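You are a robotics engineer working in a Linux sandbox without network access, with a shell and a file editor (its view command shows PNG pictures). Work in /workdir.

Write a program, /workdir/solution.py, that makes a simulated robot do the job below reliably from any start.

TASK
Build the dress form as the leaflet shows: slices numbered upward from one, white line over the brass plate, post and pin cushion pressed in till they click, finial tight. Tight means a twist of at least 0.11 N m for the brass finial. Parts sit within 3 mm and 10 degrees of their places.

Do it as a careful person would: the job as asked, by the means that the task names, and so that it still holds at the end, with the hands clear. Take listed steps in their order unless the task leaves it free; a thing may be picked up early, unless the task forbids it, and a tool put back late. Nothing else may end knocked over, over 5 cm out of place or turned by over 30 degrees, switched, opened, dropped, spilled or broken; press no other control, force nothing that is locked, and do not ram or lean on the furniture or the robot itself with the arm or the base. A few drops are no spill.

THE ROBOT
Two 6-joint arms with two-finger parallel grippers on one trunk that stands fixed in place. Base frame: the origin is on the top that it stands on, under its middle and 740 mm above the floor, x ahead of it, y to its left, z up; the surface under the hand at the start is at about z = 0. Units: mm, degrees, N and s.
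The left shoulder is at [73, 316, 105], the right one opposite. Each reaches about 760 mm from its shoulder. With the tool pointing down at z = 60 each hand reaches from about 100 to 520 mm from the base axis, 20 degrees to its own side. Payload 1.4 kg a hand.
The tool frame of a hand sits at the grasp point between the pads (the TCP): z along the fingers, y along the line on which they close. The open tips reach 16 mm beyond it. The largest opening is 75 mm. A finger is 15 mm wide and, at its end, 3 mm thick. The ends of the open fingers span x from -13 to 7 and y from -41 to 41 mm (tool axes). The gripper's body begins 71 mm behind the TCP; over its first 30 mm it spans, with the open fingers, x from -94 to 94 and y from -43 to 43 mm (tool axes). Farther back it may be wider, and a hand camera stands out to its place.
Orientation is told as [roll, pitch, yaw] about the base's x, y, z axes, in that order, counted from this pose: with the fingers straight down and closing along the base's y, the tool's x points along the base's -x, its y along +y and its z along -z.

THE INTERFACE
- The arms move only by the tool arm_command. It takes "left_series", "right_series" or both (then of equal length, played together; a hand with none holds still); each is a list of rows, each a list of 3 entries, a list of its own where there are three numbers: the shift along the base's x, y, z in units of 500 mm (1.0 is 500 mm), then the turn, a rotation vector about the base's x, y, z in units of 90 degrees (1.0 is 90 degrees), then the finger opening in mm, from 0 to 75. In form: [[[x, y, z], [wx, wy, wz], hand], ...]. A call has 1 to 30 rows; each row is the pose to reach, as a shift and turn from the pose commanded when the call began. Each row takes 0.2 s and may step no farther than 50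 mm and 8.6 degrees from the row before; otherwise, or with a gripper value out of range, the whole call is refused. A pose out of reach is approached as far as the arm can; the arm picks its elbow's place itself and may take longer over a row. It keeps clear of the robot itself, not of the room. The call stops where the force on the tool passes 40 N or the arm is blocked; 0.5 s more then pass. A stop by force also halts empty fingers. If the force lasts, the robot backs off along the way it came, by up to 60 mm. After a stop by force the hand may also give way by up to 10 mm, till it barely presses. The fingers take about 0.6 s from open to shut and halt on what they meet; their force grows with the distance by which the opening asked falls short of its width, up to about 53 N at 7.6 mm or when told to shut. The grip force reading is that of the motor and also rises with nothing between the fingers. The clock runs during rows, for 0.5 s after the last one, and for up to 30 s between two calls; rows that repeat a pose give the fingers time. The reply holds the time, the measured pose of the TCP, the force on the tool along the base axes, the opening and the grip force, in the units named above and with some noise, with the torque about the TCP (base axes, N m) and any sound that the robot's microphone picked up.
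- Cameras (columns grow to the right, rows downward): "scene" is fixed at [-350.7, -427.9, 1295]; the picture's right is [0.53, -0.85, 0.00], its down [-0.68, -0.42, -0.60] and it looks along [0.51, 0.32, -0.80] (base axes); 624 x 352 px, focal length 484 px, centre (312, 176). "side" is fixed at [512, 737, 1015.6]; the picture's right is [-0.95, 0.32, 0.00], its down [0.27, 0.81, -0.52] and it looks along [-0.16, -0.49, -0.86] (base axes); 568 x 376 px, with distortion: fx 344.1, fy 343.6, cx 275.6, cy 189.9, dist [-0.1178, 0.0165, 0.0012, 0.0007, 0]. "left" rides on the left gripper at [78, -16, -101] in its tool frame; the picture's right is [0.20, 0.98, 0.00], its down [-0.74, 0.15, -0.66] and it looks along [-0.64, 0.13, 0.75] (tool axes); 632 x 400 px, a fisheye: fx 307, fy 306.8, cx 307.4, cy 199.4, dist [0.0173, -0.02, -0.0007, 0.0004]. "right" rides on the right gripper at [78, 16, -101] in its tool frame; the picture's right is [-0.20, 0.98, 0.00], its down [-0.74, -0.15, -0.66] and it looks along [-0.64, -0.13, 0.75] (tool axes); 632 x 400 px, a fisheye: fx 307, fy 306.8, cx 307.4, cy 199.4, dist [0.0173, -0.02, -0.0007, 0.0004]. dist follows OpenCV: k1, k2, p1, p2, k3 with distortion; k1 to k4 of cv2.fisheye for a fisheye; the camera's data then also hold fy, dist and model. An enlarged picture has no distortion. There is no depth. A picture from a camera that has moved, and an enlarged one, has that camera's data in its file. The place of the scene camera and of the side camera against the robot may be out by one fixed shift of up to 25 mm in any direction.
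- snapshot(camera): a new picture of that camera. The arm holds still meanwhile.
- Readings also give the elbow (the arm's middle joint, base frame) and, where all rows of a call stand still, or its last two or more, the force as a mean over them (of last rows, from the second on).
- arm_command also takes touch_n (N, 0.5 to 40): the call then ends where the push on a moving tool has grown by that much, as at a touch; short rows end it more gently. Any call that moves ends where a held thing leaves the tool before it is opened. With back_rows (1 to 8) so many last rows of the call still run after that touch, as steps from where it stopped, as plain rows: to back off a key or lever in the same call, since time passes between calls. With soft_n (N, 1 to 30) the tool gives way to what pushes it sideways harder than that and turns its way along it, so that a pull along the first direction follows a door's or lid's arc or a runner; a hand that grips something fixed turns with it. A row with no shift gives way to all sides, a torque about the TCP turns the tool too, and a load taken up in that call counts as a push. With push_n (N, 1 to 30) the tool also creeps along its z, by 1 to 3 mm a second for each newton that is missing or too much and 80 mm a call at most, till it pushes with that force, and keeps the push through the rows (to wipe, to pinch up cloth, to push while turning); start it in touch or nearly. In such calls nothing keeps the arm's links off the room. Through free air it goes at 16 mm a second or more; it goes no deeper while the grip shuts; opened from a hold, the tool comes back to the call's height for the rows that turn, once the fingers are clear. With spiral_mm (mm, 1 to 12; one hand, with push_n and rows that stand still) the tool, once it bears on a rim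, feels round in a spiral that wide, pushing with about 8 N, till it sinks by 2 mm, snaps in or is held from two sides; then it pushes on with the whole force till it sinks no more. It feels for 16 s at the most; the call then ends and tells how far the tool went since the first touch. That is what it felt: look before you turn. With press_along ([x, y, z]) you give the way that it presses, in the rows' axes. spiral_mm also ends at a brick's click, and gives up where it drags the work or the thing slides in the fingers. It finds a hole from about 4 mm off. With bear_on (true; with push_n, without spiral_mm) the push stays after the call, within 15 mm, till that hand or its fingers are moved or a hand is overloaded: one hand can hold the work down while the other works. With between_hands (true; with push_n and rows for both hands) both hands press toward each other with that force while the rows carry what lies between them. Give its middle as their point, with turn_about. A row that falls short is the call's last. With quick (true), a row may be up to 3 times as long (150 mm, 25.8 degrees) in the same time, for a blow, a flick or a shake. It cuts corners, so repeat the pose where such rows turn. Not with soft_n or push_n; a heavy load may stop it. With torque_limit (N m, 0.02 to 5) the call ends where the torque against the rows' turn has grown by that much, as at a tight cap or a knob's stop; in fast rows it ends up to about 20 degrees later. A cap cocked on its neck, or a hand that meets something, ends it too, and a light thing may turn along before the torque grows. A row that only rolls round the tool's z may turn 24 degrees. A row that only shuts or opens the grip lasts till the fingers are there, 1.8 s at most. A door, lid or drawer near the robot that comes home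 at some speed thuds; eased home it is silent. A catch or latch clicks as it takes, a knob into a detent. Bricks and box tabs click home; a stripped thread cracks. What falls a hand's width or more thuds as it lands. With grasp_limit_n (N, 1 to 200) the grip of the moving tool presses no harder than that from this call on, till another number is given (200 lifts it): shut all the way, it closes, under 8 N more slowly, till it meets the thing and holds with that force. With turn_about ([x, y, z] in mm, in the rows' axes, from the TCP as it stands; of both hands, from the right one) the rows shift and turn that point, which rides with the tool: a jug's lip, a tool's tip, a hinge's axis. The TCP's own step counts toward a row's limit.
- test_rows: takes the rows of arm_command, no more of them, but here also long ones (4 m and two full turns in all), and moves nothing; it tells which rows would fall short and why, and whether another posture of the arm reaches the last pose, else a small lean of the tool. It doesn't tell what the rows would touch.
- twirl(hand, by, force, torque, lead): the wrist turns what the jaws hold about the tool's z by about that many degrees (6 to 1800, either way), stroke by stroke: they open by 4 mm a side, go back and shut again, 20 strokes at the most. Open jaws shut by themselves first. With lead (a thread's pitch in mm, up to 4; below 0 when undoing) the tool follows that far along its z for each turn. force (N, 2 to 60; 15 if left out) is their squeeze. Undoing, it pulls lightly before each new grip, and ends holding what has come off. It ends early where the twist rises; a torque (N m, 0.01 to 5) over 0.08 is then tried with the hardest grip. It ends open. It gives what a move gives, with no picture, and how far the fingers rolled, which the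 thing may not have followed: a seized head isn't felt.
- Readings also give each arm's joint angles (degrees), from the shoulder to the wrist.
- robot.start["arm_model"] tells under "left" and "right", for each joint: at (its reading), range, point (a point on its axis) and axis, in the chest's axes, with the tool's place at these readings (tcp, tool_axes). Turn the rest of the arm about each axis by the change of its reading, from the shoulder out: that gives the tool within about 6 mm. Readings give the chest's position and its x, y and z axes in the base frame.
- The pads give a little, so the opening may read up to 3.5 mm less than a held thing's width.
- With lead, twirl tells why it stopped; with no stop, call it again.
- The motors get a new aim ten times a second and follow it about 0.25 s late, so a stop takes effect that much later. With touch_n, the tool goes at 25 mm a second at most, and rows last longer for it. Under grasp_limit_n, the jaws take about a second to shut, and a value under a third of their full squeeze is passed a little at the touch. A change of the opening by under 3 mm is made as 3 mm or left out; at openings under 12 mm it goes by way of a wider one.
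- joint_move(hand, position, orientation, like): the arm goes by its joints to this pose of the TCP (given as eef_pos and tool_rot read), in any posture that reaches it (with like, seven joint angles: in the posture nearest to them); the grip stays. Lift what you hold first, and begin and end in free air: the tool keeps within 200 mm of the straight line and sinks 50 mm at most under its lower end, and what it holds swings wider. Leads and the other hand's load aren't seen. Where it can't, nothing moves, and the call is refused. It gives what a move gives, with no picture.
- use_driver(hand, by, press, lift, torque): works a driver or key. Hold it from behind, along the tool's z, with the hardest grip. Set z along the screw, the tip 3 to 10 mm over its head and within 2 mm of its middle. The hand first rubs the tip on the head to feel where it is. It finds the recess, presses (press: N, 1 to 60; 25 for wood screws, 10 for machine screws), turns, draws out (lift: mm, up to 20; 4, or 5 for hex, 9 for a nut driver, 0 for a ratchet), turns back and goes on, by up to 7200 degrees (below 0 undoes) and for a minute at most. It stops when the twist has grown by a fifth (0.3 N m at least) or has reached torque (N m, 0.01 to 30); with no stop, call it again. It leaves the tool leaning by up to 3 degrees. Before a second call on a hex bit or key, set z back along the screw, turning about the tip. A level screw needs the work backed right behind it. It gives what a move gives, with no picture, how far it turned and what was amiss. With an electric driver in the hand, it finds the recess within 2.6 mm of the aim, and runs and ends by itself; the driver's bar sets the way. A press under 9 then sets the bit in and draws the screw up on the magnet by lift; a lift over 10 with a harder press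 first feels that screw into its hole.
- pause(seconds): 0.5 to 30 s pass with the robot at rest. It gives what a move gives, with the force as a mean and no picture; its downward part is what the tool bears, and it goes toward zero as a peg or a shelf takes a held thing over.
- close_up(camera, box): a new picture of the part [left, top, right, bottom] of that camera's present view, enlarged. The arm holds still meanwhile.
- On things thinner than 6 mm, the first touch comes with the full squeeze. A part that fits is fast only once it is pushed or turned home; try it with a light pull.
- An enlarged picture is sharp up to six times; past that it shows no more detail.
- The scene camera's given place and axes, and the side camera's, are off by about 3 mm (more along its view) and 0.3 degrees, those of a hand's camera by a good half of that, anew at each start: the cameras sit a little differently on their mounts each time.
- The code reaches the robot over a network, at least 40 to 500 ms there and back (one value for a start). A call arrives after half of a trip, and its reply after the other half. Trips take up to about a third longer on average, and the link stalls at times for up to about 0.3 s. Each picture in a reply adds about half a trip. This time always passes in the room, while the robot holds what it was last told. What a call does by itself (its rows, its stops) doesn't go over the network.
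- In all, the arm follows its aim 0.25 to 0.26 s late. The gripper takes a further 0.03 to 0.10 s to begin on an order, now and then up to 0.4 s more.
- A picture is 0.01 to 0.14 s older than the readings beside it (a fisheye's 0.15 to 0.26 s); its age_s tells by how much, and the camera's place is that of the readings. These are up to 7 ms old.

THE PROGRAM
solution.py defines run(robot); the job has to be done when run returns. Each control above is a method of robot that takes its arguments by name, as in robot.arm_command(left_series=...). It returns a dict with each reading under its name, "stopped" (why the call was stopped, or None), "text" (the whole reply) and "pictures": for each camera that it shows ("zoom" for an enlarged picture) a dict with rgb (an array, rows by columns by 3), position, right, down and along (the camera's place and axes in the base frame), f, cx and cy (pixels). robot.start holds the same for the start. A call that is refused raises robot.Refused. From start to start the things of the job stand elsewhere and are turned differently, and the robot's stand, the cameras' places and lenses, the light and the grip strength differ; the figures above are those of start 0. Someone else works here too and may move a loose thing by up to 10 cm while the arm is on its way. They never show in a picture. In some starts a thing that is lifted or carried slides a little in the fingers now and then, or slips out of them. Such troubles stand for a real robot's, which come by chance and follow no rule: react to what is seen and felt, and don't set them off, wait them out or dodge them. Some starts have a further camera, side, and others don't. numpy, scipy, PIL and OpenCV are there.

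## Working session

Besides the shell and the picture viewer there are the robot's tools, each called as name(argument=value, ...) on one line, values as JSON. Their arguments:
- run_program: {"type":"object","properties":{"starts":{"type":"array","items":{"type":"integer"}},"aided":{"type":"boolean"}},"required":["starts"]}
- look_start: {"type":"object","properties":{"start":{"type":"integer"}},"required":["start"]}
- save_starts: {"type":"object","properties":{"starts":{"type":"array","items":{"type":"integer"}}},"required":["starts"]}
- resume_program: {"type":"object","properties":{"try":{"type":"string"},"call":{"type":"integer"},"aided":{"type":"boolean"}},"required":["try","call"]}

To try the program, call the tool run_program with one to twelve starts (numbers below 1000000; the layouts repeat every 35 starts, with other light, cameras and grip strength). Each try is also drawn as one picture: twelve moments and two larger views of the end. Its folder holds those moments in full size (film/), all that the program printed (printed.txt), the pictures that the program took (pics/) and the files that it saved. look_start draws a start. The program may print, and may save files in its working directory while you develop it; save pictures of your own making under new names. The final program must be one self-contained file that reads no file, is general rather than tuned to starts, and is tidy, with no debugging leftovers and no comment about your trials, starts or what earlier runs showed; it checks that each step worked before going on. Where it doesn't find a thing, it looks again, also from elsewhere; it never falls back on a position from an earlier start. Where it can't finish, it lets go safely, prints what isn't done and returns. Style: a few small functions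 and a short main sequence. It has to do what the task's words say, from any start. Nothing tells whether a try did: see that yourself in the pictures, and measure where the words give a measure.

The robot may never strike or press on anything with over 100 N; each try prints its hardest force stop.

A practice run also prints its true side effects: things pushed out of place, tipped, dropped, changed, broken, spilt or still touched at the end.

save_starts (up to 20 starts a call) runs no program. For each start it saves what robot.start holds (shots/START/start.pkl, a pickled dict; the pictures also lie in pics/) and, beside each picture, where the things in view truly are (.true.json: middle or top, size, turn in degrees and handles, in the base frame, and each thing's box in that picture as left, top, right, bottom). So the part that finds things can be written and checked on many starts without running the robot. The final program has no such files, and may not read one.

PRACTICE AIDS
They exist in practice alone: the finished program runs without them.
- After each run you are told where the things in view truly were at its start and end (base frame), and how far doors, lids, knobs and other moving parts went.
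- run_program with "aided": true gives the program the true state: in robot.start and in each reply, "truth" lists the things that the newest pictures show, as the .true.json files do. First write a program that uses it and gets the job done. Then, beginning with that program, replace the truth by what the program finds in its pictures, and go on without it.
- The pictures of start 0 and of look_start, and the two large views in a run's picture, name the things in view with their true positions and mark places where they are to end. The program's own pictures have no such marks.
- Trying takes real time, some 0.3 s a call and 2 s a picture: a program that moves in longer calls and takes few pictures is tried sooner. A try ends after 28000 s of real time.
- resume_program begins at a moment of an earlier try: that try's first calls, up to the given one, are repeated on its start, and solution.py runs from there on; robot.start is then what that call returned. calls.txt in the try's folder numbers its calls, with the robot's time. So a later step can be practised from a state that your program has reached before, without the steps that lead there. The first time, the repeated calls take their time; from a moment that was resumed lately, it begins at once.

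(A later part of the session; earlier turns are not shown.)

View /workdir/runs/048_start55/film.png

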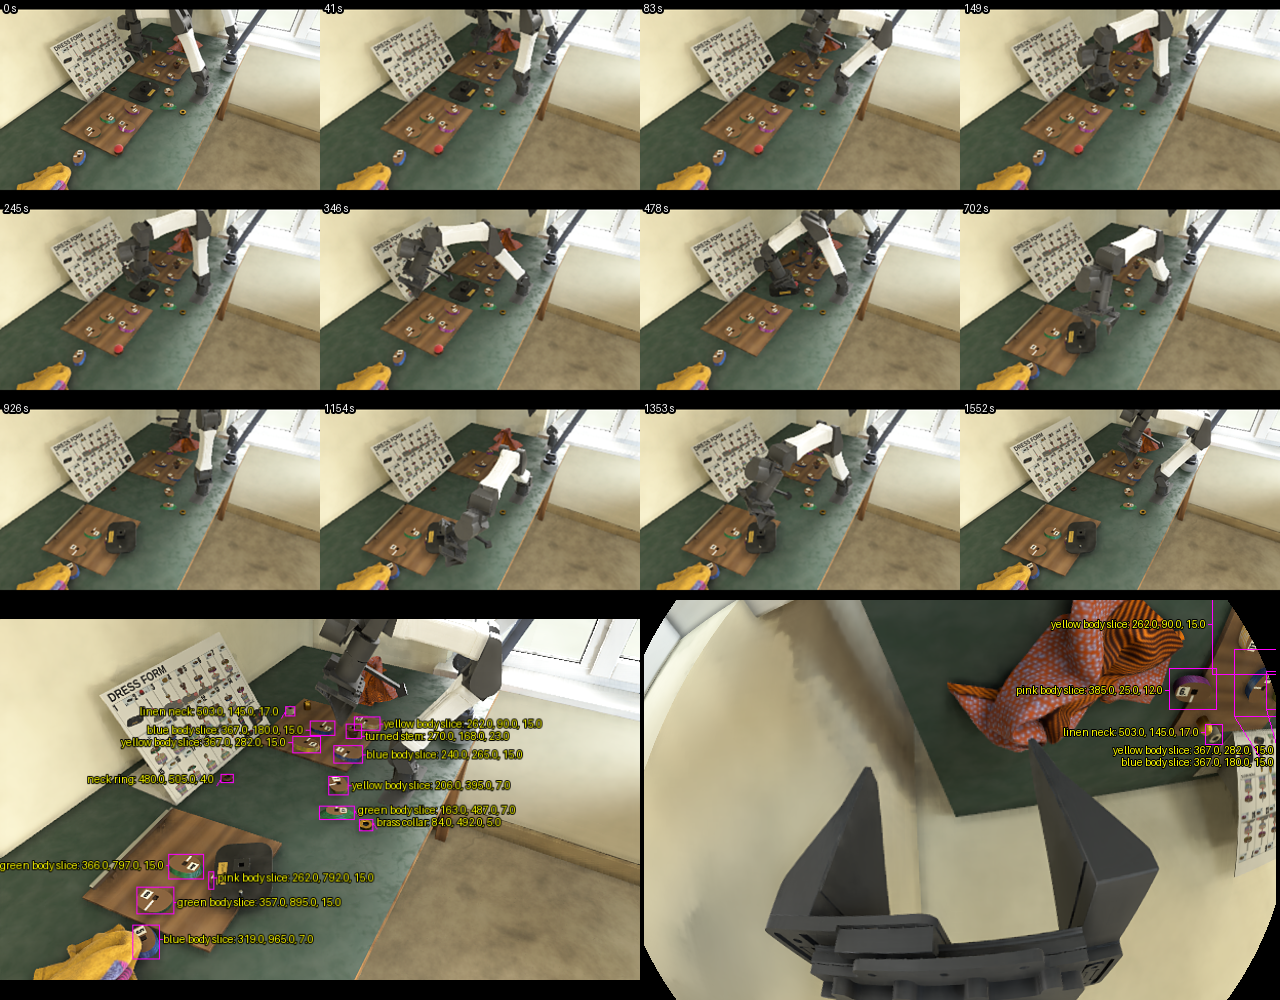

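```bash
cd /workdir && cat src/j_job.py
```

```text
# ---------------------------------------------------------------- the job

def watch(bench, arm, point, anew=False):
    """Brings the other arm's camera to where it sees a point from beside the working hand; anew asks for another side."""
    other = bench.other(arm)
    before = unit((other.pose @ other.mount())[:3, 3] - point)

    def dislike(sights, distances):
        hidden = 2 * (1 - np.abs(sights @ arm.pose[:3, 1])) * (arm.load is not bench.post)
        return distances / 120 + hidden + 3 * np.abs(sights[:, 2] - 0.35) + anew * 12 * (sights @ before) ** 8

    viewpoint(bench, other, around(point, 20), dislike)


def set_right(picture, guess, step):
    """Shifts a picture's pose till it shows a model where that is guessed to be. Tells if it shows it at all."""
    seen = locate(guess, tries=4, step=step)
    trace("side", guess.pictures[0], part=guess.model.name, pose=seen.pose, score=seen.score, was=guess.pose)
    if seen.score > 0.45:
        picture.pose = shifted(picture.pose, -guess.gone(seen.pose)[:3])
    return seen.score > 0.45


def side_view(bench, arm, point, aim):
    """The other arm's picture of a point, set right by the target and the load; none if it does not show the load."""
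    picture = bench.other(arm).close_up(point + 12 * UP, 55)
    eye = picture.eye
    if set_right(picture, aim([picture.without(arm.hulls, 3)], (6, 6, 6)), 2.0):
        bench.discord = picture.eye - eye
    if not set_right(picture, Guess(arm.load, arm.pose @ arm.held, [picture.without(arm.hulls, 1)], (3, 3, 3, 0.3, 0.3, 0.3)), 1.5):
        if arm.load is not bench.post:
            return []
        check_held(arm, picture.without(arm.hulls, 3))
    return [picture.without(arm.hulls, 1)]


def measure_pair(bench, arm, target, point, own):
    """Measures the load and what it goes on, near a point, in the same pictures."""
    part, hand, was = arm.load, arm.pose, bench.base.pose @ target.seat

    def aim(pictures, spread):
        hiding = [apply(hand @ arm.held, part.solid)] + [bench.cushion.points] * (part is bench.post)
        return Guess(target, found, [picture.without(hiding, 2) for picture in pictures], (*spread, 0.1, 0.1, 0.3), frame(at=point))

    found = was
    found = locate(aim([own], (4, 4, 1.5))).pose
    pictures = [own, *side_view(bench, arm, point, aim)]
    if part is bench.post:
        watch(bench, arm, point, anew=True)
        pictures += side_view(bench, arm, point, aim)
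    if len(pictures) > 1:
        found = locate(aim(pictures, (3, 3, 3))).pose
    guesses = [held_guess(arm, pictures), aim(pictures, (4, 4, 1.5 * len(pictures)))]
    (pose, found), met = fit_together(guesses, [guess.pose for guess in guesses], [0.01, 3, 3][:len(pictures)], 2.5 + 2 * (part is bench.post))
    trace("align", pictures[-3 + (len(pictures) > 2)] if len(pictures) > 2 else own, part=part.name, pose=pose, score=share(met[0]), was=hand @ arm.held, target=(target.name, found, share(met[1])), **({"side": pictures[-1]} if len(pictures) > 1 else {}))
    if min(map(share, met)) < 0.3:
        raise Failed(f"the {part.name} and the {target.name} are not seen as they should be")
    if target is bench.base:
        pose, found = shifted(np.array([pose, found]), UP * (was - found)[2, 3] * (part is bench.post))
    arm.held = inv(hand) @ pose
    bench.set_base(flat((found @ inv(target.seat))[:3, 3], heading(found[:3, 0])))


def align(bench, arm, target, place):
    """Holds the load at a place in the base's frame, as the cameras see it against the target."""
    for _ in range(6):
        was, held, point = bench.base.pose, arm.held, apply(bench.base.pose, place[:3, 3]) - 10 * UP
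        arm.settle(was @ place @ inv(held), within=0.6)
        own = arm.close_up(arm.pose[:3, 3] if arm.load is bench.post else point, 50)
        check_held(arm, own)
        if apart(held, arm.held)[0] < 5:
            measure_pair(bench, arm, target, point, own)
        error = inv(bench.base.pose @ place) @ arm.pose @ arm.held
        trace("error", arm, error=error[:3, 3], turn=rotvec(error))
        if norm(error[:3, 3] * [1, 1, 0.5]) < 1.5 and norm(rotvec(error)) < 1.5 and apart(was, bench.base.pose)[0] < 1:
            return
    if norm(error[:2, 3]) > 2.5 or norm(rotvec(error)) > 2.5:
        raise Failed(f"the {arm.load.name} cannot be held steady over its place")


def sink(arm, start, depth, steer=False):
    """Lowers the hand in small steps till it is so deep under a pose or gets no further. Tells if it got there."""
    lead, most = 0.0, 8 if steer else 12
    while (left := arm.pose[2, 3] - start[2, 3] + depth) > 1 and lead < most:
        was, by = arm.pose, min(3.5, left + 0.5)
        stopped = arm.line(shifted(arm.goal, 0.7 * steer * ((start - was) @ arm.held)[:3, 3] * [1, 1, 0] - by * UP))
        lead = most if stopped else max(0.0, lead + by + (arm.pose - was)[2, 3])
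        trace("sink", arm, depth=(start - arm.pose)[2, 3], lead=lead, off=(arm.pose - start)[:2, 3], turn=rotvec(arm.pose @ inv(start)))
    return lead < most


def wiggle(arm, axis, radius=3):
    """Circles and twists the hand a little about an upright axis, with the push that is on it."""
    hand = arm.goal
    arm.follow([shifted(turned(hand, UP * 2.5 * np.sin(np.radians(a / 2)), axis), radius * toward(a)) for a in range(0, 720, 45)] + [hand])
    trace("wiggle", arm)


def ease(arm, by):
    """Takes the push off the hand after it has been sunk onto something."""
    arm.line(shifted(arm.goal, by * UP))
    arm.reckon()


def depth_of(arm, entry):
    return (entry - arm.pose)[2, 3]


def press_home(arm):
    """Presses down ever harder till it has clicked, and a little more."""
    arm.aim = origin = arm.joints
    for force in range(6, 52, 5):
        home = arm.clicked
        if arm.press(origin, force) or home or arm.value("wrist_force")[2] > 33:
            break
        trace("press", arm, force=force)
    arm.press(origin, 6)
    arm.press(arm.joints, 1)
    arm.reckon()
    return arm.clicked


def look_at_base(bench, arm):
    base, hiding = bench.base, [part.points for part in bench.parts if part.mounted]
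    picture = arm.close_up(base.pose[:3, 3], 65).without(hiding)
    fit = locate_widely(Guess(base, base.pose, [picture], (6, 6, 1.5, 0.2, 0.2, 3)), np.outer(range(-24, 25, 6), UP), (12, 12, 0.8, 0.2, 0.2, 3))
    trace("base", picture, part="base", pose=fit.pose, score=fit.score, was=base.pose)
    if fit.score < 0.4:
        base.lose()
        raise Failed("the base is not where it was")
    bench.set_base(fit.pose)


def check_base(bench):
    """Measures where the base stands, from the side of its brass plate; seeks it if it is not there."""
    with contextlib.suppress(Failed):
        if bench.base.pose is not None:
            pose = bench.base.pose
            arm, wished = free_arm(bench, pose[:3, 3]), unit(UP - pose[:3, 0])
            viewpoint(bench, arm, around(pose[:3, 3], 40), lambda sights, distances: distances / 200 + 2 * norm(sights - wished))
            look_at_base(bench, arm)
    seek(bench, bench.base)
    bench.set_base(bench.base.pose)


def clear_way(bench):
    """Moves aside the parts that the turning base would hit or the finished form would shut in."""
    for part in bench.parts:
        for _ in range(3):
            seek(bench, part)
            distance, early = norm((part.points - bench.base.pose[:3, 3])[:, :2]).min(), part in (bench.cushion, bench.post)
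            if distance > SWEEP and (early or distance > 250 or any(len(picks(bench, arm, part, True)[0]) for arm in bench.arms)):
                break
            restage(bench, part, grasps(part), preference(part, grasps(part), 15), True)


def turn_base(bench):
    """Turns the base so that the arm can hold slices by their narrow way at the top of the post."""
    arm, base = bench.builder, bench.base
    by = wrap(heading(base.pose[:3, 3] - arm.foot) - heading(base.pose[:3, 1]), 180)
    if abs(by) < 20:
        return
    by -= 8 * np.sign(by)
    choices = np.array([pinch(UP * base.waist, azimuth, tilt, base.depth) for azimuth in range(0, 360, 90) for tilt in (0, 10, 20)])
    room = bench.room(arm, base, alone=True)
    sweep = np.array([turned(base.pose, UP * angle, base.pose[:3, 3]) @ choices for angle in np.linspace(0, by, 8)])
    cost = np.where(room.margin(np.concatenate([sweep, hover(sweep)]), 50) > 0, 0, np.inf).max(0) + strain(arm, sweep.reshape(-1, 4, 4)).reshape(8, -1).max(0)
    grasp = choices[cost.argmin()]
    arm.grip(50)
    bench.move(arm, hover(base.pose @ grasp))
    look_at_base(bench, arm)
    arm.settle(hover(base.pose @ grasp, 25))
    arm.line(base.pose @ grasp, step=6, rest=1)
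    arm.grip(0, 40)
    hand = arm.pose
    arm.play(arm.joints_for(np.array([turned(hand, UP * angle, base.pose[:3, 3]) for angle in np.linspace(0, by, 20)])), rest=1)
    moved = arm.pose @ inv(hand) @ base.pose
    bench.set_base(flat([*moved[:2, 3], base.pose[2, 3]], heading(moved[:3, 0])))
    arm.grip(50)
    arm.line(hover(arm.pose), rest=1)
    look_at_base(bench, arm)


def places_for(part, height):
    """A part's poses over its seat that are all the same to it, in the base's frame."""
    turns = [0] if part.number else range(0, 360, 90 if part.name == "post" else 15)
    return np.array([frame(at=UP * (height - part.seat[2, 3])) @ part.seat @ flat((0, 0, 0), turn) for turn in turns])


def entry_height(bench, part):
    """Height of a part's bottom, in the base's frame, as it comes to what it goes on."""
    return {bench.cushion: 11.5, bench.post: SOCKET}.get(part, POST)


def crowding(arm, hand):
    """Grows as pressing hard in a pose would mean sending the hand into its own arm."""
    _, nearness = arm.body(arm.pressing(arm.joints_for(hand), 36)[None], arm.hand_points(35))
    return max(0, 58 - nearness[0]) / 2


def placing_costs(bench, room, part, choices):
    """For each grasp and each of the part's equal places: how awkward it is to bring the part there."""
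    places = bench.base.pose @ places_for(part, entry_height(bench, part))
    hands = places[None] @ choices[:, None]
    costs = sum(strain(room.arm, shifted(hands, UP * up).reshape(-1, 4, 4)) for up in (18, -12)).reshape(hands.shape[:2])
    costs += np.abs(wrap(heading(-hands[..., :3, 0]) - heading(places[0, :3, 3] - room.arm.foot))) / 90
    costs += 9 * (part is bench.cushion) * (hands[..., 2, 2] > -0.87)
    for i, grasp in enumerate(choices):
        ups = np.outer([18, 4 if by_hole(part, grasp) else -8], UP)
        for k in np.argsort(costs[i])[:4]:
            if costs[i, k] < 9 and room.margin(shifted(hands[i, k], ups), opening(part, grasp)).min() >= 4:
                costs[i, np.arange(len(places)) != k] = np.inf
                if part is bench.cushion:
                    costs[i, k] += crowding(room.arm, shifted(hands[i, k], -12 * UP))
                break
        else:
            costs[i] = np.inf
    return costs


def fetch(bench, part):
    """Gets a part into the building arm's hand, held so that it can be mounted."""
    arm = bench.builder
    seek(bench, part)
    if part is bench.post:
        examine_post(bench)
    for _ in range(4):
        choices, room = grasps(part), bench.room(arm, part, alone=True)
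        costs = placing_costs(bench, room, part, choices).min(1) + preference(part, choices, 10 if part is bench.cushion else 40)
        choices, costs = choices[np.isfinite(costs)], costs[np.isfinite(costs)]
        if not len(choices):
            raise Failed(f"the {part.name} cannot be brought to its place")
        total = costs + grasp_costs(room, part, part.pose @ choices, choices) + worn(part, choices)
        if total.min() < costs.min() + 6 + len(part.tried):
            trace("fetch", arm, part=part.name, cost=(total.min(), costs.min()), tilt=lean(choices[total.argmin()] @ np.diag([1, -1, -1, 1])))
            take(bench, arm, part, choices[total.argmin()])
            return arm
        restage(bench, part, choices[costs < costs.min() + 3], costs[costs < costs.min() + 3])
    raise Failed(f"the {part.name} cannot be grasped the right way")


def summit(bench):
    """What shows of the post's upper end, as a thing to aim at."""
    post, last = bench.post, [part for part in bench.parts if part.mounted][-1]
    top = 0 if last is post else last.seat[2, 3] + last.height
    shape = [post.shape[post.shape[:, 2] > top]]
    if top > POST - 25:
        shape.append(last.shape + np.pad(last.seat[:3, 3], (0, 10)))
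    return Thing("post", np.concatenate(shape), post.solid, seat=post.seat)


def bring(bench, arm, height):
    """Takes the load over its seat, in the way that suits the grasp. Returns its place at that height, in the base's frame."""
    part = arm.load
    costs = placing_costs(bench, bench.room(arm, part, alone=True), part, inv(arm.held)[None])[0]
    if not np.isfinite(costs).any():
        raise Failed(f"the {part.name} sits badly in the fingers")
    place = places_for(part, height)[costs.argmin()]
    bench.move(arm, shifted(bench.base.pose @ place @ inv(arm.held), UP * (entry_height(bench, part) + 18 - height)))
    watch(bench, arm, apply(bench.base.pose, place[:3, 3]))
    check_held(arm)
    return place


def insert(bench, part, enter, above=5.0):
    """Fetches a part, holds it right over what it goes on and lets it enter there; if it does not, it is aimed anew."""
    arm, height = fetch(bench, part), entry_height(bench, part)
    for _ in range(4):
        place = bring(bench, arm, height + above)
        align(bench, arm, summit(bench) if height == POST else bench.base, place)
        entry, arm.sounds = shifted(bench.base.pose @ place @ inv(arm.held), -UP * above), ""
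        if enter(bench, arm, entry):
            return release(arm)
        trace("STUCK", arm)
        arm.line(shifted(arm.goal, UP * (entry - arm.goal)[2, 3] + 18 * UP), step=5, rest=1)
        check_held(arm)
    raise Failed(f"the {part.name} does not go into its place")


def onto_pin(bench, arm, entry):
    sink(arm, entry, 0, steer=True)
    sink(arm, entry, 11.5)
    return press_home(arm)


def into_socket(bench, arm, entry):
    if sink(arm, entry, 4, steer=True) and not sink(arm, entry, SOCKET - 3):
        ease(arm, 8)
    return depth_of(arm, entry) > 14


def onto_tip(bench, arm, entry):
    sink(arm, entry, 0, steer=True)
    if not sink(arm, entry, 9):
        ease(arm, 8)
    return depth_of(arm, entry) > 3


def over_post(bench, arm, entry):
    """Guides the load down the post as far as the hand can; a round part that binds frees itself when it is let go."""
    part = arm.load
    if by_hole(part, inv(arm.held)):
        return sink(arm, entry, 7.5, steer=True)
    room = bench.room(arm, *(other for other in bench.parts if other is not bench.post))
    depths = np.arange(1, POST - part.seat[2, 3], 3.0)
    clear = room.margin(shifted(entry, -UP * depths[:, None]), opening(part, inv(arm.held))) >= 4
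    depth = depths[np.logical_and.accumulate(clear)].max(initial=8)
    if not sink(arm, entry, min(depth, 10), steer=True):
        return False
    if not sink(arm, entry, min(depth, 22)):
        wiggle(arm, bench.base.middle)
        ease(arm, 6)
        if not sink(arm, entry, min(depth, 22)):
            ease(arm, 9)
            return not part.number
    arm.line(shifted(arm.goal, UP * (depth_of(arm, entry) - depth)), step=5, touch_n=5)
    trace("down", arm, depth=depth_of(arm, entry), want=depth, off=(arm.pose - entry)[:2, 3])
    return True


def mount_cushion(bench, cushion):
    insert(bench, cushion, onto_pin)


def mount_post(bench, post):
    """Stands the post in its socket, and then takes it by its top to press it home."""
    arm = bench.builder
    if post.pose is None or lean(post.pose) > 20:
        insert(bench, post, into_socket, 9)
    post.pose = bench.base.pose @ frame(at=UP * 4)
    choices = np.array([pinch(UP * (POST - below), azimuth, tilt, 9) for azimuth in range(0, 360, 90) for tilt in (10, 15, 20, 25) for below in (55, 65)])
    hands, radial = post.pose @ choices, heading(post.pose[:3, 3] - arm.foot)
    cost = strain(arm, hands) + strain(arm, backed(hands, 30)) + np.abs(choices[:, 2, 2] + 1) * 10 + np.abs(wrap(heading(-hands[:, :3, 0]) - radial)) / 30
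    before = shifted(hands[cost.argmin()], -55 * toward(heading(-hands[cost.argmin(), :3, 0])) - 20 * UP)
    arm.grip(40)
    bench.move(arm, before)
    arm.settle(before, within=1.5)
    picture = arm.close_up(apply(post.pose, UP * 170), 45)
    fit = locate(Guess(post, post.pose, [picture], (5, 5, 0.3, 1.5, 1.5, 1), post.pose @ frame(at=UP * 200)), tries=4)
    trace("top", picture, part="post", pose=fit.pose, score=fit.score, was=post.pose)
    if fit.score < 0.35:
        post.lose()
        raise Failed("the post does not stand in its socket")
    arm.line(fit.pose @ choices[cost.argmin()], step=6, rest=1)
    arm.settle(fit.pose @ choices[cost.argmin()])
    holding = arm.grip(0) > 5
    arm.line(hands[cost.argmin()], step=2, rest=1)
    clicked = holding and press_home(arm)
    arm.grip(40)
    arm.line(before, rest=1)
    if not clicked:
        raise Failed("the post does not click")


def on_post(bench, arm, part, height):
    """Looks from the side for a part on the post, at about a height over the base. Returns its pose or None."""
    pose = bench.base.pose @ places_for(part, height)[0]
    point = apply(pose, UP * part.height)
    viewpoint(bench, arm, around(point, 25), lambda sights, distances: distances / 250 + 2 * np.abs(sights[:, 2] - 0.65))
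    post = apply(bench.base.pose, box((-5, 5), (-5, 5), (height + part.height, POST)).reshape(-1, 3))
    picture = arm.close_up(point, part.radius + 18)
    picture.pose = shifted(picture.pose, bench.discord * (arm is not bench.builder))
    picture = picture.without([post, *bench.other(arm).hulls], 0.5)
    guess = Guess(part, pose, [picture], (2.5, 2.5, 3, 1, 1, 2 if part.number else 0.1))
    seated = height == part.seat[2, 3]
    fit = locate(guess) if seated else locate_widely(guess, itertools.product((0, 12, -12), (0, 12, -12), (0,)), (3, 3, 5, 6, 6, 6))
    value = merit(bench, part, fit, [picture])
    trace("seat", picture, part=part.name, pose=fit.pose, score=fit.score, was=pose, merit=value)
    enough = 0.46 if seated and height > SHOULDER_AT - 10 else 0.4
    return fit.pose if max(value, fit.score - 0.05) > enough and abs((fit.pose - pose)[2, 3]) < (5 if seated else 12) else None


def shake_down(bench, part, turn):
    """Jiggles a part that has caught on the post's shoulder between loose fingers. Tells if they found it there."""
    part.pose = bench.base.pose @ places_for(part, SHOULDER_AT)[0]
    arm, point = free_arm(bench, bench.base.pose[:3, 3]), apply(part.pose, UP * part.height / 2)
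    radial = heading(point - arm.foot)
    hand = pinch(point, radial + (wrap(heading(part.pose[:3, 1]) - radial, 180) if part.number else turn), 50, 7)
    arm.grip(75)
    bench.move(arm, backed(hand, 45))
    arm.line(hand, step=6, rest=1)
    arm.settle(hand)
    gap = arm.grip(0, 6)
    trace("shake", arm, off=(arm.pose - hand)[:3, 3])
    if gap > 20:
        arm.reckon()
        arm.grip(gap + 5)
        wiggle(arm, point, 5)
    arm.grip(75)
    arm.line(backed(hand, 45), rest=1)
    return gap > 20


def settled(bench, part):
    """Tells if a part sits in its place on the post; one that has caught on the shoulder is shaken down first."""
    builder = bench.builder
    for turn in (30, -30, 0, 40, -40):
        if any(on_post(bench, arm, part, part.seat[2, 3]) is not None for arm in (bench.other(builder), builder)):
            return True
        if part.pose is None:
            part.pose = on_post(bench, builder, part, SHOULDER_AT)
        if part.pose is None or not shake_down(bench, part, turn):
            break
    part.hints.append((0.3, bench.base.middle * [1, 1, 0], 150))
    part.pose = None
    return False


def mount_on_post(bench, part):
    """Threads a part on the post, unless it has got there already after it left the hand."""
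    if not (part.pose is None and part.tried and settled(bench, part)):
        insert(bench, part, over_post)
        part.pose = bench.base.pose @ part.seat
        if not settled(bench, part):
            raise Failed(f"the {part.name} is not in its place")


def finial_gap(bench, arm):
    """Measures the finial on the tip. Returns its height over the neck ring."""
    finial, ring = bench.finial, bench.parts[-2]
    picture = arm.close_up(finial.middle - 6 * UP, 40)
    fit = locate_widely(Guess(finial, flat(finial.pose[:3, 3]), [picture], (2, 2, 2, 0.3, 0.3, 0.1)), [(0, 0, 0)], (9, 9, 1, 0.3, 0.3, 0.1))
    trace("finial", picture, part="finial", pose=fit.pose, score=fit.score, was=flat(finial.pose[:3, 3]))
    if fit.score < 0.4:
        finial.lose()
        raise Failed("the finial is not on the tip")
    finial.pose = fit.pose
    below = locate(Guess(ring, flat([*fit.pose[:2, 3], ring.pose[2, 3]]), [picture.without([finial.points], 0.5)], (0.5, 0.5, 2, 0.3, 0.3, 0.1)))
    return (fit.pose - below.pose)[2, 3] - ring.height


def swing_range(bench, arm, hand):
    """The angles between which the hand can swing about the post's axis."""
    angles, room = np.arange(-52, 53, 4.0), bench.room(arm, *bench.parts[-3:], bench.post)
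    poses = np.array([turned(hand, UP * angle, bench.finial.middle) for angle in angles])
    free = (room.margin(poses, 36) >= 8) & (strain(arm, poses) + strain(arm, shifted(poses, -10 * UP)) < 2)
    stretches, _ = ndimage.label(free)
    angles = angles[stretches == stretches[len(angles) // 2]]
    if not free[len(free) // 2] or np.ptp(angles) < 30:
        raise Failed("no room to turn the finial")
    return angles.min(), angles.max()


def swing(arm, hand, axis, end, **options):
    """Swings the hand about an upright axis to an angle from a pose."""
    start = wrap(heading(arm.pose[:3, 1]) - heading(hand[:3, 1]))
    angles = np.linspace(start, end, int(abs(end - start) / (4 if options else 7)) + 2)[1:]
    arm.reckon()
    return arm.follow([turned(hand, UP * angle, axis) for angle in angles], rest=2, **options)


def stroke(arm, hand, axis, start, end, torque):
    """Turns the finial by one stroke. Tells if that was ended by the torque."""
    swing(arm, hand, axis, start)
    arm.settle(turned(hand, UP * start, axis), 1.2, 3)
    arm.grip(0, 40)
    stopped = swing(arm, shifted(hand, -0.5 * UP), axis, end, torque_limit=torque)
    trace("swing", arm, a=wrap(heading(arm.pose[:3, 1]) - heading(hand[:3, 1])), T=100 * arm.value("wrist_torque"), stopped=str(stopped))
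    arm.grip(36)
    return "torque" in str(stopped)


def mount_finial(bench, finial):
    """Sets the finial on the tip and screws it down till two strokes in a row end at the torque."""
    if finial.tried and finial.last_pose[2, 3] > POST / 2:
        finial.pose = on_post(bench, bench.builder, finial, finial.last_pose[2, 3] - bench.base.pose[2, 3])
    if finial.pose is None or finial.pose[2, 3] < POST / 2:
        insert(bench, finial, onto_tip)
    arm, stops = free_arm(bench, finial.middle), 0

    def hand():
        return pinch(apply(finial.pose, UP * 9), heading(finial.middle - arm.foot), 65, 6)

    arm.grip(36)
    bench.move(arm, backed(hand(), 45))
    finial_gap(bench, arm)
    low, high = swing_range(bench, arm, hand())
    arm.line(hand(), step=8, rest=1)
    try:
        for _ in range(int(4000 / (high - low))):
            gap = finial_gap(bench, arm)
            trace("gap", round(gap, 1))
            if stops >= 2 and gap < 4.5:
                return
            if stops >= 2:
                stroke(arm, hand(), finial.middle, low, high, 0.35)
                stops = 0
            else:
                stops = (stops + 1) * stroke(arm, hand(), finial.middle, high, low, 0.18)
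        raise Failed("the finial does not get tight")
    finally:
        arm.reckon()
        arm.line(backed(arm.pose, 45), rest=1)
```

```bash
cd /workdir && cat src/i_handle.py src/k_main.py
```

```text
# ---------------------------------------------------------------- taking and leaving things

def pinch(point, azimuth, tilt, depth):
    """The hand's pose that has a point between its pads, with the fingertips at most so far below it."""
    sine, cosine = np.sin(np.radians(tilt)), max(0.1, np.cos(np.radians(tilt)))
    toward_edge = np.clip(tilt / 8, -4, 4) if depth < 8 else 0
    beyond = np.clip((depth - (7 - abs(toward_edge)) * abs(sine)) / cosine, 2, 10)
    return tool(point + 0.3 * toward_edge * toward(azimuth), azimuth, tilt) @ frame(at=(-toward_edge, 0, beyond - 16))


def hole_pinch(part, azimuth, tilt, side):
    """The hand's pose that has one fingertip's corner in a slice's hole and the other one outside its wall."""
    outward = toward(azimuth + 90 * side)
    bottom, top = (np.max(outline @ outward) for outline in np.split(part.solid, 2))
    ahead, down, _ = HOLE * toward(2 * tilt)
    corner = outward * (HOLE + top + (bottom - top) * down / SLICE) / 2 - ahead * toward(azimuth) + UP * (SLICE - down)
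    return tool(corner, azimuth, tilt) @ frame(at=(-7, 0, -16))


def hover(hand, by=60.0):
    """The hand's pose drawn up and back from a grasp."""
    return shifted(hand, by * unit(UP - hand[..., :3, 2]))


def backed(hand, by):
    return shifted(hand, -by * hand[..., :3, 2])


def taper(part, outward):
    """By what angle a slice's wall leans inward on the side that faces a direction."""
    bottom, top = (np.max(outward @ outline.T, -1) for outline in np.split(part.solid, 2))
    return np.degrees(np.arctan2(bottom - top, SLICE))


def wedge(part, grasp):
    """The angle by which a pinch on a slice has to rely on friction."""
    closing = grasp[..., :3, 1]
    outward = closing * np.sign(-inv(grasp)[..., 1, 3:])
    angle = np.where(by_hole(part, grasp), taper(part, outward), taper(part, closing) + taper(part, -closing)) / 2
    return angle * np.sign(-grasp[..., 2, 2])


def slice_grasps(part, azimuths):
    middle = (part.solid.min(0) + part.solid.max(0)) / 2 * [1, 0, 0]
    outer = itertools.product([middle + UP * (part.waist + up) for up in (0, 3)], azimuths, range(-40, 55, 5))
    inner = itertools.product(azimuths, range(25, 55, 5), (1, -1))
    found = np.array([pinch(*way, part.depth) for way in outer] + [hole_pinch(part, *way) for way in inner])
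    return found[(width(part, found) < 67) & (wedge(part, found) < np.where(by_hole(part, found), 10, 14))]


def grasps(part):
    """Poses of the hand on a part, in the part's frame."""
    flip, azimuths = frame(rot([180, 0, 0]), UP * part.height), range(0, 360, 15)
    if part.name == "post":
        heights = range(80, 216, 15) if part.tried else range(110, 171, 15)
        ways = itertools.product(np.outer(heights, UP), azimuths[::6], [*range(-100, -40, 5), *range(60, 105, 5)])
        return np.array([tool(*way) for way in ways]) @ frame(at=-12 * UP)
    if part.number:
        found, overturned = slice_grasps(part, azimuths[::6]), replace(part, solid=apply(flip, part.solid[::-1]))
        return found if lean(part.pose) < 90 else np.concatenate([found, flip @ slice_grasps(overturned, (90, 270))])
    tilts = range(-30, 55, 5) if lean(part.pose) < 45 else range(-180, 180, 10)
    found = [pinch(*way, part.depth) for way in itertools.product([UP * (part.waist + up) for up in (0, 2)], azimuths, tilts)]
    if part.name == "stem" and lean(part.pose) > 135:
        found += [flip @ pinch(UP * 4, *way, 3.4) for way in itertools.product(azimuths, range(-40, 55, 5))]
    return np.array(found)


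def by_hole(part, grasp):
    return (np.abs(apply(inv(grasp), UP[None] * SLICE)[..., 0, 1]) > 8.5) & bool(part.number)


def width(part, grasp):
    beside = np.abs(apply(inv(grasp), UP[None] * SLICE)[..., 0, 1])
    return np.where(by_hole(part, grasp), 2 * (beside - HOLE), np.ptp(apply(inv(grasp), part.solid)[..., 1], axis=-1))


def opening(part, grasp):
    return float(min(75, np.max(width(part, grasp) + np.where(by_hole(part, grasp), 7, 12))))


def strain(arm, poses, beyond=9):
    """Grows as poses come near the ends of the arm's joints."""
    return np.nan_to_num((np.clip(1 - leeway(arm.joints_for(poses)) / 15, 0, 1) ** 2).sum(-1), nan=beyond)


def grasp_costs(room, part, hands, choices):
    """How awkward it is to take or leave a part with each of these poses of the hand; inf where it is barred."""
    margin = np.full(len(hands), -1.0)
    widths = np.round(width(part, choices))
    for size in np.unique(widths):
        same = widths == size
        margin[same] = room.margin(hands[same], opening(part, choices[same]))
        for by in (20, 60):
            same &= margin > 0
            if same.any():
                margin[same] = np.minimum(margin[same], room.margin(hover(hands[same], by), opening(part, choices[same])))
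    askew = np.abs(hands[:, 2, 1])
    return np.where(margin > 0, 8 / np.maximum(margin, 1) + strain(room.arm, hands) + strain(room.arm, hover(hands, 70)).clip(0, 2) + 3 * askew ** 2, np.inf)


def preference(part, choices, tilt):
    """Dislike of grasps for leaning otherwise than wished and for pinching a part away from its waist."""
    leaning = np.degrees(np.arctan2(-choices[:, 2, 0], -choices[:, 2, 2]))
    if part.name == "post":
        return np.abs(choices[:, 2, 3] + 12 * choices[:, 2, 2] - part.waist) / 20 + np.abs(np.abs(leaning) - 65) / 20
    shallow = apply(choices, [(7, 0, 16), (-7, 0, 16)])[..., 2].min(1) - part.waist + part.depth
    cost = np.abs(leaning - tilt) / 15 + np.clip(shallow, 0, 3) * (part.depth < 8) + 0.7 * (width(part, choices) > 59)
    if part.number:
        cost = np.where(by_hole(part, choices), 3 + np.abs(leaning - 42) / 10, cost) + np.maximum(wedge(part, choices), 0) ** 2 / 20
    return cost


def worn(part, choices):
    """Dislike of grasps that are like those that have already failed."""
    return sum(0.7 * (apart(choices, grasp)[1] < 12) for grasp in part.tried)


def look_at(bench, arm, part):
    """Measures a part that lies on the table before the hand."""
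    picture, was = arm.close_up(part.middle, part.radius + 12), part.pose
    if part is bench.post:
        guess = Guess(part, was, [picture], (2, 4, 0.6, 0.5, 0.5, 1), flat(part.middle, heading(was[:3, 2])))
    else:
        guess = Guess(part, was, [picture], (5, 5, 1.5, 2, 2, 5 if part.number or lean(was) > 45 else 0.1))
    fit = locate(guess)
    value = merit(bench, part, fit, [picture])
    trace("look", picture, part=part.name, pose=fit.pose, score=value, was=was)
    if value < (0.7 if part.number else 0.45):
        part.miss()
        raise Failed(f"the {part.name} is not where it was")
    part.pose = fit.pose


def approach(arm, hand, hole):
    """Takes the open fingers from above to a grasp. Tells if they got there."""
    if hole:
        for _ in range(3):
            arm.settle(shifted(hand, 9 * UP))
            arm.line(shifted(hand, -2 * UP), step=3, rest=1)
            if abs((inv(hand) @ arm.pose)[1, 3]) < 1.8:
                break
    else:
        arm.settle(hover(hand, 20))
        arm.line(hand, step=6, rest=1)
        if apart(arm.pose, hand)[0] < 7:
            arm.settle(hand, within=1, tries=2)
    trace("at", arm, off=(inv(hand) @ arm.pose)[:3, 3])
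    return apart(arm.pose, hand)[0] < 4.5


def reach_for(bench, arm, part, grasp, gap):
    """Brings the hand over a part and looks at it from close by. Returns the hand's pose on the part."""
    part.tried.append(grasp)
    arm.grip(gap)
    bench.move(arm, hover(part.pose @ grasp), 110)
    arm.settle(hover(part.pose @ grasp), within=2)
    look_at(bench, arm, part)
    return part.pose @ grasp


def take(bench, arm, part, grasp):
    """Grasps a part and lifts it."""
    hand = reach_for(bench, arm, part, grasp, opening(part, grasp))
    force = 200 if part in (bench.cushion, bench.post, bench.finial) else 20 if by_hole(part, grasp) else 30
    if not (approach(arm, hand, by_hole(part, grasp)) and -6 < arm.grip(0, force) - width(part, grasp) < 3):
        arm.grip(opening(part, grasp))
        arm.line(hover(hand), rest=1)
        raise Failed(f"the fingers missed the {part.name}")
    trace("gripped", arm, want=width(part, grasp))
    arm.load, arm.held = part, inv(arm.pose) @ part.pose
    arm.held[1, 3] = inv(grasp)[1, 3]
    arm.line(hover(hand), rest=1)
    check_held(arm)


def held_guess(arm, pictures):
    """How the load is thought to be held; a single picture tells little about how far off a plain part is."""
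    farther = 2.5 if arm.load.number or len(pictures) > 1 else 0.4
    spread = (2.5, 0.7, farther, 1.5, 3, 1.5) if arm.load.name != "post" else (4, 0.5, 4, 0.7, 2, 0.7)
    return Guess(arm.load, arm.pose @ arm.held, pictures, spread, arm.pose @ frame(rot([0, -35, 0]), UP * 10))


def check_held(arm, picture=None):
    """Measures how the hand holds its load."""
    part, hand = arm.load, arm.pose
    picture = picture or arm.close_up(hand[:3, 3], min(part.radius + 8, 60))
    sideways, most = ((0, 10, -10), 40) if part.number else ((0,), 80)
    turns, guess = itertools.product(sideways, range(-most, most + 1, 10), sideways), held_guess(arm, [picture])
    fit = locate_widely(guess, turns, (5, 2, min(5, 2 * guess.spread[2]), 5, 5, 5), 0.45 if part.name == "post" else 0.75)
    trace("held", picture, part=part.name, pose=fit.pose, score=fit.score, was=hand @ arm.held)
    if fit.score < 0.42:
        raise Failed(f"the {part.name} is not in the fingers as it should be")
    arm.held = inv(hand) @ fit.pose


def release(arm):
    """Opens the fingers and draws the hand back from what it held."""
    part, hand = arm.load, arm.pose
    part.pose, arm.load = hand @ arm.held, None
    arm.grip(opening(part, inv(arm.held)))
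    arm.reckon()
    arm.line(hover(hand), step=10, rest=1)


def put(bench, arm, pose):
    """Sets the load down on the table."""
    part = arm.load
    bench.move(arm, hover(pose @ inv(arm.held)), 110)
    with contextlib.suppress(Failed):
        check_held(arm)
    hand = pose @ inv(arm.held)
    arm.settle(hover(hand, 15), within=1.5)
    arm.line(shifted(hand, -1.5 * UP), step=4, rest=1)
    trace("put", arm, off=(inv(hand) @ arm.pose)[:3, 3])
    release(arm)
    part.pose = pose
    if part.number and 45 < lean(pose) < 135:
        part.lose()
    else:
        with contextlib.suppress(Failed):
            look_at(bench, arm, part)
    seek(bench, part)


def put_back(bench, arm):
    """Sets the load down where it came from; if it has turned in the fingers, as nearly level as the hand can."""
    part, room = arm.load, bench.room(arm, arm.load, alone=True)
    poses = turned(part.pose, np.outer(sorted(range(-90, 91, 5), key=abs), (part.pose @ inv(arm.held))[:3, 1]), part.middle)
    poses = shifted(poses, UP * (part.points[:, 2].min() - apply(poses, part.solid)[..., 2:].min(1)))
    hands = poses @ inv(arm.held)
    put(bench, arm, poses[np.argmax(room.margin([hands, hover(hands)], opening(part, inv(arm.held))).min(0) > 0)])


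def stances(part):
    """Ways to leave a part: turn, height over the floor and dislike. An overturned slice is left to topple right side up."""
    if lean(part.pose) < 45:
        return [((0, 0, 0), 0, 0)]
    if part.number:
        return [((side * angle, 0, 0), 12, (angle - 60) / 3) for angle in (60, 65, 70, 75) for side in (1, -1)] + [((180, 0, 0), 0, 20)]
    return [((0, rest, 0), 0, 8 * bool(rest)) for rest in sorted({*part.rests[:2], 90})]


def berths(bench, part):
    """Poses in which a part may be left on a level, free place, and how much each one's place and stance are disliked."""
    floor, centre = bench.floor, bench.base.pose[:3, 3]
    steps = cv2.morphologyEx(floor.heights, cv2.MORPH_GRADIENT, np.ones((3, 3))) > 2
    level, room = Ground.distances(steps), Ground.distances(bench.things(part).with_solid(oval(1, SWEEP) + centre).heights > 0)
    spots, found = floor.surface[105::10, ::10].reshape(-1, 3), []
    spots = spots[(room.at(spots) > 20) & (norm(spots - bench.builder.foot) < 620)]
    for (turn, height, dislike), yaw in itertools.product(stances(part), range(0, 360, 20)):
        stance = grounded(part, frame(rot(UP * yaw) @ rot(turn)) @ frame(at=-UP * part.height / 2), Ground())
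        points = spots[:, None] + apply(stance, part.solid)
        around = room.at(points).min(1)
        good = (level.at(points).min(1) > 6) & (around > 12)
        found.append((shifted(stance, spots[good] + height * UP), 40 / np.minimum(around[good], 80), np.full(good.sum(), dislike)))
    poses, places, dislike = map(np.concatenate, zip(*found))
    places += np.abs(norm(poses[:, :3, 3] - bench.builder.foot) - 340) / 150 + norm(poses[:, :3, 3] - part.middle) / 600
    return poses, places + bench.rng.uniform(0, 0.5, len(poses)), dislike


def easiest(arm, floor, poses, choices, costs):
    """For each pose of a part, the grasp that suits the arm best on a bare floor: its cost and its index."""
    if len(poses) > 500:
        return map(np.concatenate, zip(*(easiest(arm, floor, half, choices, costs) for half in np.array_split(poses, 2))))
    hands = poses[:, None] @ choices
    corners = np.reshape(arm.hand_solids(30)[-5:], (-1, 3))
    lowest = (hands[..., 2, :3] @ corners.T).min(-1) + hands[..., 2, 3]
    fits = (lowest > floor.at(poses[:, None, :3, 3])) & (np.abs(hands[..., 2, 1]) < 0.2)
    total = np.full(fits.shape, np.inf)
    total[fits] = strain(arm, hands[fits], np.inf)
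    return (total + costs).min(1), (total + costs).argmin(1)


def picks(bench, arm, part, built=False):
    """The easiest grasps by which an arm can take a part, and their costs."""
    choices, room = grasps(part), bench.room(arm, part, alone=True, built=built)
    costs = grasp_costs(room, part, part.pose @ choices, choices) + preference(part, choices, 15) + worn(part, choices)
    best = np.argsort(costs)[:min(40, np.isfinite(costs).sum())]
    return choices[best], costs[best]


def restage(bench, part, wanted, wishes, built=False):
    """Moves a part to where the building arm can take it by a wanted grasp, or at least toward there."""
    builder, plans, few = bench.builder, [], np.argsort(wishes + bench.rng.uniform(0, 1, len(wishes)))[:100]
    wanted, wishes = wanted[few], wishes[few]
    poses, places, dislike = berths(bench, part)
    dislike = dislike + places
    for arm in bench.arms:
        choices, costs = picks(bench, arm, part)
        if not len(choices):
            continue
        spins = flat(np.zeros(3), np.add.outer([90, 270], -heading(choices[:, :3, 1])).reshape(-1, 1) * (not part.number))
        choices, costs = np.concatenate([choices] * 2), np.tile(costs, 2)
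        near = np.argsort(places + np.clip(norm(poses[:, :3, 3] - arm.foot) - 520, 0, None) / 20)[:3000]
        leave, way = easiest(arm, bench.floor, poses[near], spins @ choices, costs)
        after, aim = easiest(builder, bench.floor, poses[near], wanted, wishes)
        best = np.argsort(dislike[near] + leave + np.minimum(after, 30))[:300]
        ends, way, aim = poses[near[best]] @ spins[way[best]], way[best], aim[best]
        after = wishes[aim] + grasp_costs(bench.room(builder, part, alone=True, built=built), part, poses[near[best]] @ wanted[aim], wanted[aim])
        total = dislike[near[best]] + costs[way] + np.minimum(after, 30)
        total += grasp_costs(bench.room(arm, part, alone=True), part, ends @ choices[way], choices[way])
        plans.append((total.min(), arm, choices[way[total.argmin()]], ends[total.argmin()]))
    cost, arm, grasp, pose = min(plans, key=lambda plan: plan[0], default=[np.inf] * 4)
    if np.isinf(cost):
        return haul(bench, part)
    trace("restage", arm, part=part.name, to=pose[:3, 3], cost=cost, lean=[lean(part.pose), lean(pose)], tilt=[180 - lean(part.pose @ grasp), 180 - lean(pose @ grasp)])
    take(bench, arm, part, grasp)
    put(bench, arm, pose)
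    part.tried.pop()


def hooks(part, radial):
    """Poses of the shut fingertips in the hole or on the dome of an upright part, and their costs."""
    azimuth, tilt, spin = np.array(list(itertools.product(radial + np.arange(-90, 91, 10), range(30, 63, 4), (-55, -30, 0, 30, 55)))).T[..., None]
    hands = tool(apply(part.pose, UP * part.height) - 3 * UP, azimuth, tilt, spin) @ frame(at=(-7, 0, -16))
    return hands, (tilt / 10 + np.abs(spin) / 40).ravel()


def nips(part, radial):
    """Pinches and their costs. Those that reach far take the part high up and short of its middle, or with a roll."""
    points, hands, costs = part.points, [], []
    spread, bottom = norm((points - part.middle)[:, :2]), np.array([*part.middle[:2], points[:, 2].min()])
    wall = points[spread > 0.99 * spread.max(), 2].max() - bottom[2]
    for roll, up, short in itertools.product(range(-18, 19, 6), range(0, 13, 3), range(0, 10, 3)):
        rise = part.solid[:, 0].max() * abs(np.sin(np.radians(roll)))
        if up + 2 * rise <= max(wall - 3, 0):
            turns = np.arange(-20, 21, 5) if up or short else np.arange(-60, 61, 5)
            for azimuth, tilt in itertools.product(radial + turns, range(50 if up or short else 40, 67, 2)):
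                point = bottom + UP * (8 + up + rise) - short * toward(azimuth)
                hands.append(turned(pinch(point, azimuth, tilt, 7), roll * toward(azimuth), point))
                costs.append(tilt / 20 + (roll / 10) ** 2 + ((up + 2 * rise) / 5) ** 2 + (short / 4) ** 2)
    return np.array(hands), np.array(costs)


def end_nips(part, _):
    """Shallow pinches on the two ends of a part that lies on its side, and their costs."""
    ways = list(itertools.product(heading(part.pose[:3, 2]) + np.array([90, 270]), range(-30, 67, 4), (4, 6)))
    return np.array([pinch(part.middle, *way) for way in ways]), np.array([abs(tilt) / 20 - depth / 2 for _, tilt, depth in ways])


def haul_plans(bench, arm, part, kind):
    """Ways to bring a part into the open, dragged or carried just over the table: cost, arm, grasp and shift."""
    (hands, costs), room = kind(part, heading(part.middle - arm.foot)), bench.room(arm, part, alone=True)
    choices, hooked = inv(part.pose) @ hands, kind is hooks
    gap, lift = (0, 0) if hooked else (min(75, np.median(width(part, choices)) + 7), 45)
    margin = room.margin([hands, hover(hands, 20), hover(hands)], gap, -0.6).min(0)
    costs += 8 / margin + 2 * strain(arm, hands, 2) + worn(part, choices)
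    shifts = np.concatenate([length * toward(np.arange(0.0, 360, 10)) for length in (40, 70, 100, 140)])
    track = part.points + shifts[:, None, None] * np.linspace(0, 1, 12)[:, None, None]
    floor, around = bench.footing().at(track), Ground.distances(bench.things(part).heights > 0).at(track).min(2)
    gains = np.abs(norm(part.middle + shifts - arm.foot) - 380) / 15 + 40 / (5 + around[:, -1]) + np.ptp(floor[:, -1], axis=1) / 4
    around[:, :-1] = Ground.distances(bench.things(part).heights > 0.8 * lift).at(track[:, :-1]).min(2)
    passable = (np.diff(floor.mean(2)).max(1) < 0.3 + lift) & (around.min(1) >= np.minimum(around[:, 0], 6))
    shifts[:, 2], plans = np.minimum(floor[:, -1].max(1) - floor[:, 0].max(1), lift), []
    for i in sorted(np.flatnonzero((margin > 0) & (hooked | (width(part, choices) < 69))), key=lambda i: costs[i])[:40]:
        astray = hooked * np.abs(wrap(heading(-shifts) - heading(hands[i, :3, 2]))) / 90
        for k in sorted(np.flatnonzero(passable & (astray < 1)), key=lambda k: gains[k] + 3 * astray[k] ** 2)[:6]:
            way = shifted(hands[i], np.outer(np.linspace(0.2, 1, 7), shifts[k]))
            if room.margin([*shifted(way, lift * UP), way[-1], hover(way[-1])], gap, -0.9).min() > 0:
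                plans.append((costs[i] + gains[k] + 3 * astray[k] ** 2, arm, choices[i], shifts[k]))
    return plans


def haul(bench, part):
    """Brings a part that cannot be grasped well as it lies to a better place."""
    kinds, domed = [end_nips if 70 < lean(part.pose) < 110 else nips], part in (bench.cushion, bench.finial)
    if lean(part.pose) < 45:
        kinds = [nips, hooks] if domed != (len(part.tried) % 3 == 2) else [hooks, nips]
    for kind in kinds:
        if plans := [plan for arm in bench.arms for plan in haul_plans(bench, arm, part, kind)]:
            break
    else:
        part.miss()
        raise Failed(f"no way to grasp the {part.name}")
    (_, arm, first, _), hooked = min(plans, key=lambda plan: plan[0]), kind is hooks
    reach_for(bench, arm, part, first, 0 if hooked else width(part, first) + 8)
    if not (plans := haul_plans(bench, arm, part, kind)):
        raise Failed(f"the {part.name} is just out of reach")
    _, _, grasp, shift = min(plans, key=lambda plan: plan[0] + apart(plan[2], first)[1] / 10)
    trace("restage", arm, part=part.name + " " + kind.__name__, to=shift, tilt=lean(part.pose @ grasp @ np.diag([1, -1, -1, 1])), askew=100 * (part.pose @ grasp)[2, 1], change=apart(grasp, first))
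    hand, (gap, lift) = part.pose @ grasp, (0, -6) if hooked else (width(part, grasp) + 8, 48)
    hand = shifted(hand, -9 * toward(heading(shift)) * (hooked and domed))
    arm.grip(gap)
    bench.move(arm, hover(hand))
    arm.settle(shifted(hand, 12 * UP), within=1)
    arm.line(hand, step=4, rest=1)
    arm.settle(hand, within=1, tries=0 if hooked else 3)
    trace("down", arm, off=(arm.pose - hand)[:3, 3], corner=apply(arm.pose, np.array([7, 0, 16.0])) - part.middle * [1, 1, 0] - part.points[:, 2].min() * UP)
    arm.grip(0, 15)
    trace("hooked", arm, off=(arm.pose - hand)[:3, 3])
    for by in (lift * UP + 16 * unit(shift) * (not hooked), shift + lift * UP, shift + 2 * UP):
        arm.line(shifted(hand, by), step=5, rest=1)
    trace("dragged", arm, off=(arm.pose - hand)[:3, 3])
    arm.grip(gap)
    arm.follow([shifted(hand, shift + 15 * UP), hover(shifted(hand, shift))], rest=1)
    part.lose(part.middle + shift * 0.7)
    seek(bench, part)


# ---------------------------------------------------------------- the main sequence

def mount(bench, part):
    steps = {bench.cushion: mount_cushion, bench.post: mount_post, bench.finial: mount_finial}
    steps.get(part, mount_on_post)(bench, part)
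    part.mounted, part.pose = True, bench.base.pose @ part.seat


def locate_all(bench):
    """Takes a closer look for whatever the survey did not show."""
    for thing in (bench.base, *bench.parts):
        seek(bench, thing)
    examine_post(bench)


def free_hands(bench):
    """Puts back what the hands still hold."""
    for arm in bench.arms:
        arm.reckon()
        if arm.gap == 0:
            with contextlib.suppress(Failed):
                arm.line(shifted(arm.pose, 30 * UP), step=6, rest=1)
        if arm.load:
            put_back(bench, arm)


def persist(bench, step, *args, attempts=7):
    """Does a step; where it goes wrong, frees the hands, looks at the base and tries again."""
    for attempt in range(attempts):
        try:
            if attempt:
                free_hands(bench)
            if attempt and step is not survey:
                check_base(bench)
            return step(bench, *args)
        except bench.mishaps as failure:
            print("Trying again:", failure)
            trace("FAILED", failure)
    raise Missing(f"it went wrong {attempts} times")


def leave(bench):
    """Takes both hands, empty, away from the work."""
    with contextlib.suppress(*bench.mishaps):
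        free_hands(bench)
    for arm in bench.arms:
        with contextlib.suppress(*bench.mishaps):
            bench.park(arm)


def run(robot):
    bench = Bench(robot)
    try:
        persist(bench, survey)
        persist(bench, locate_all)
        persist(bench, clear_way)
        persist(bench, turn_base)
        for part in bench.parts:
            persist(bench, mount, part)
        print("The dress form is built.")
    except Missing as reason:
        print(f"Giving up, as {reason}. Not mounted:", ", ".join(part.name for part in bench.parts if not part.mounted))
    leave(bench)
```

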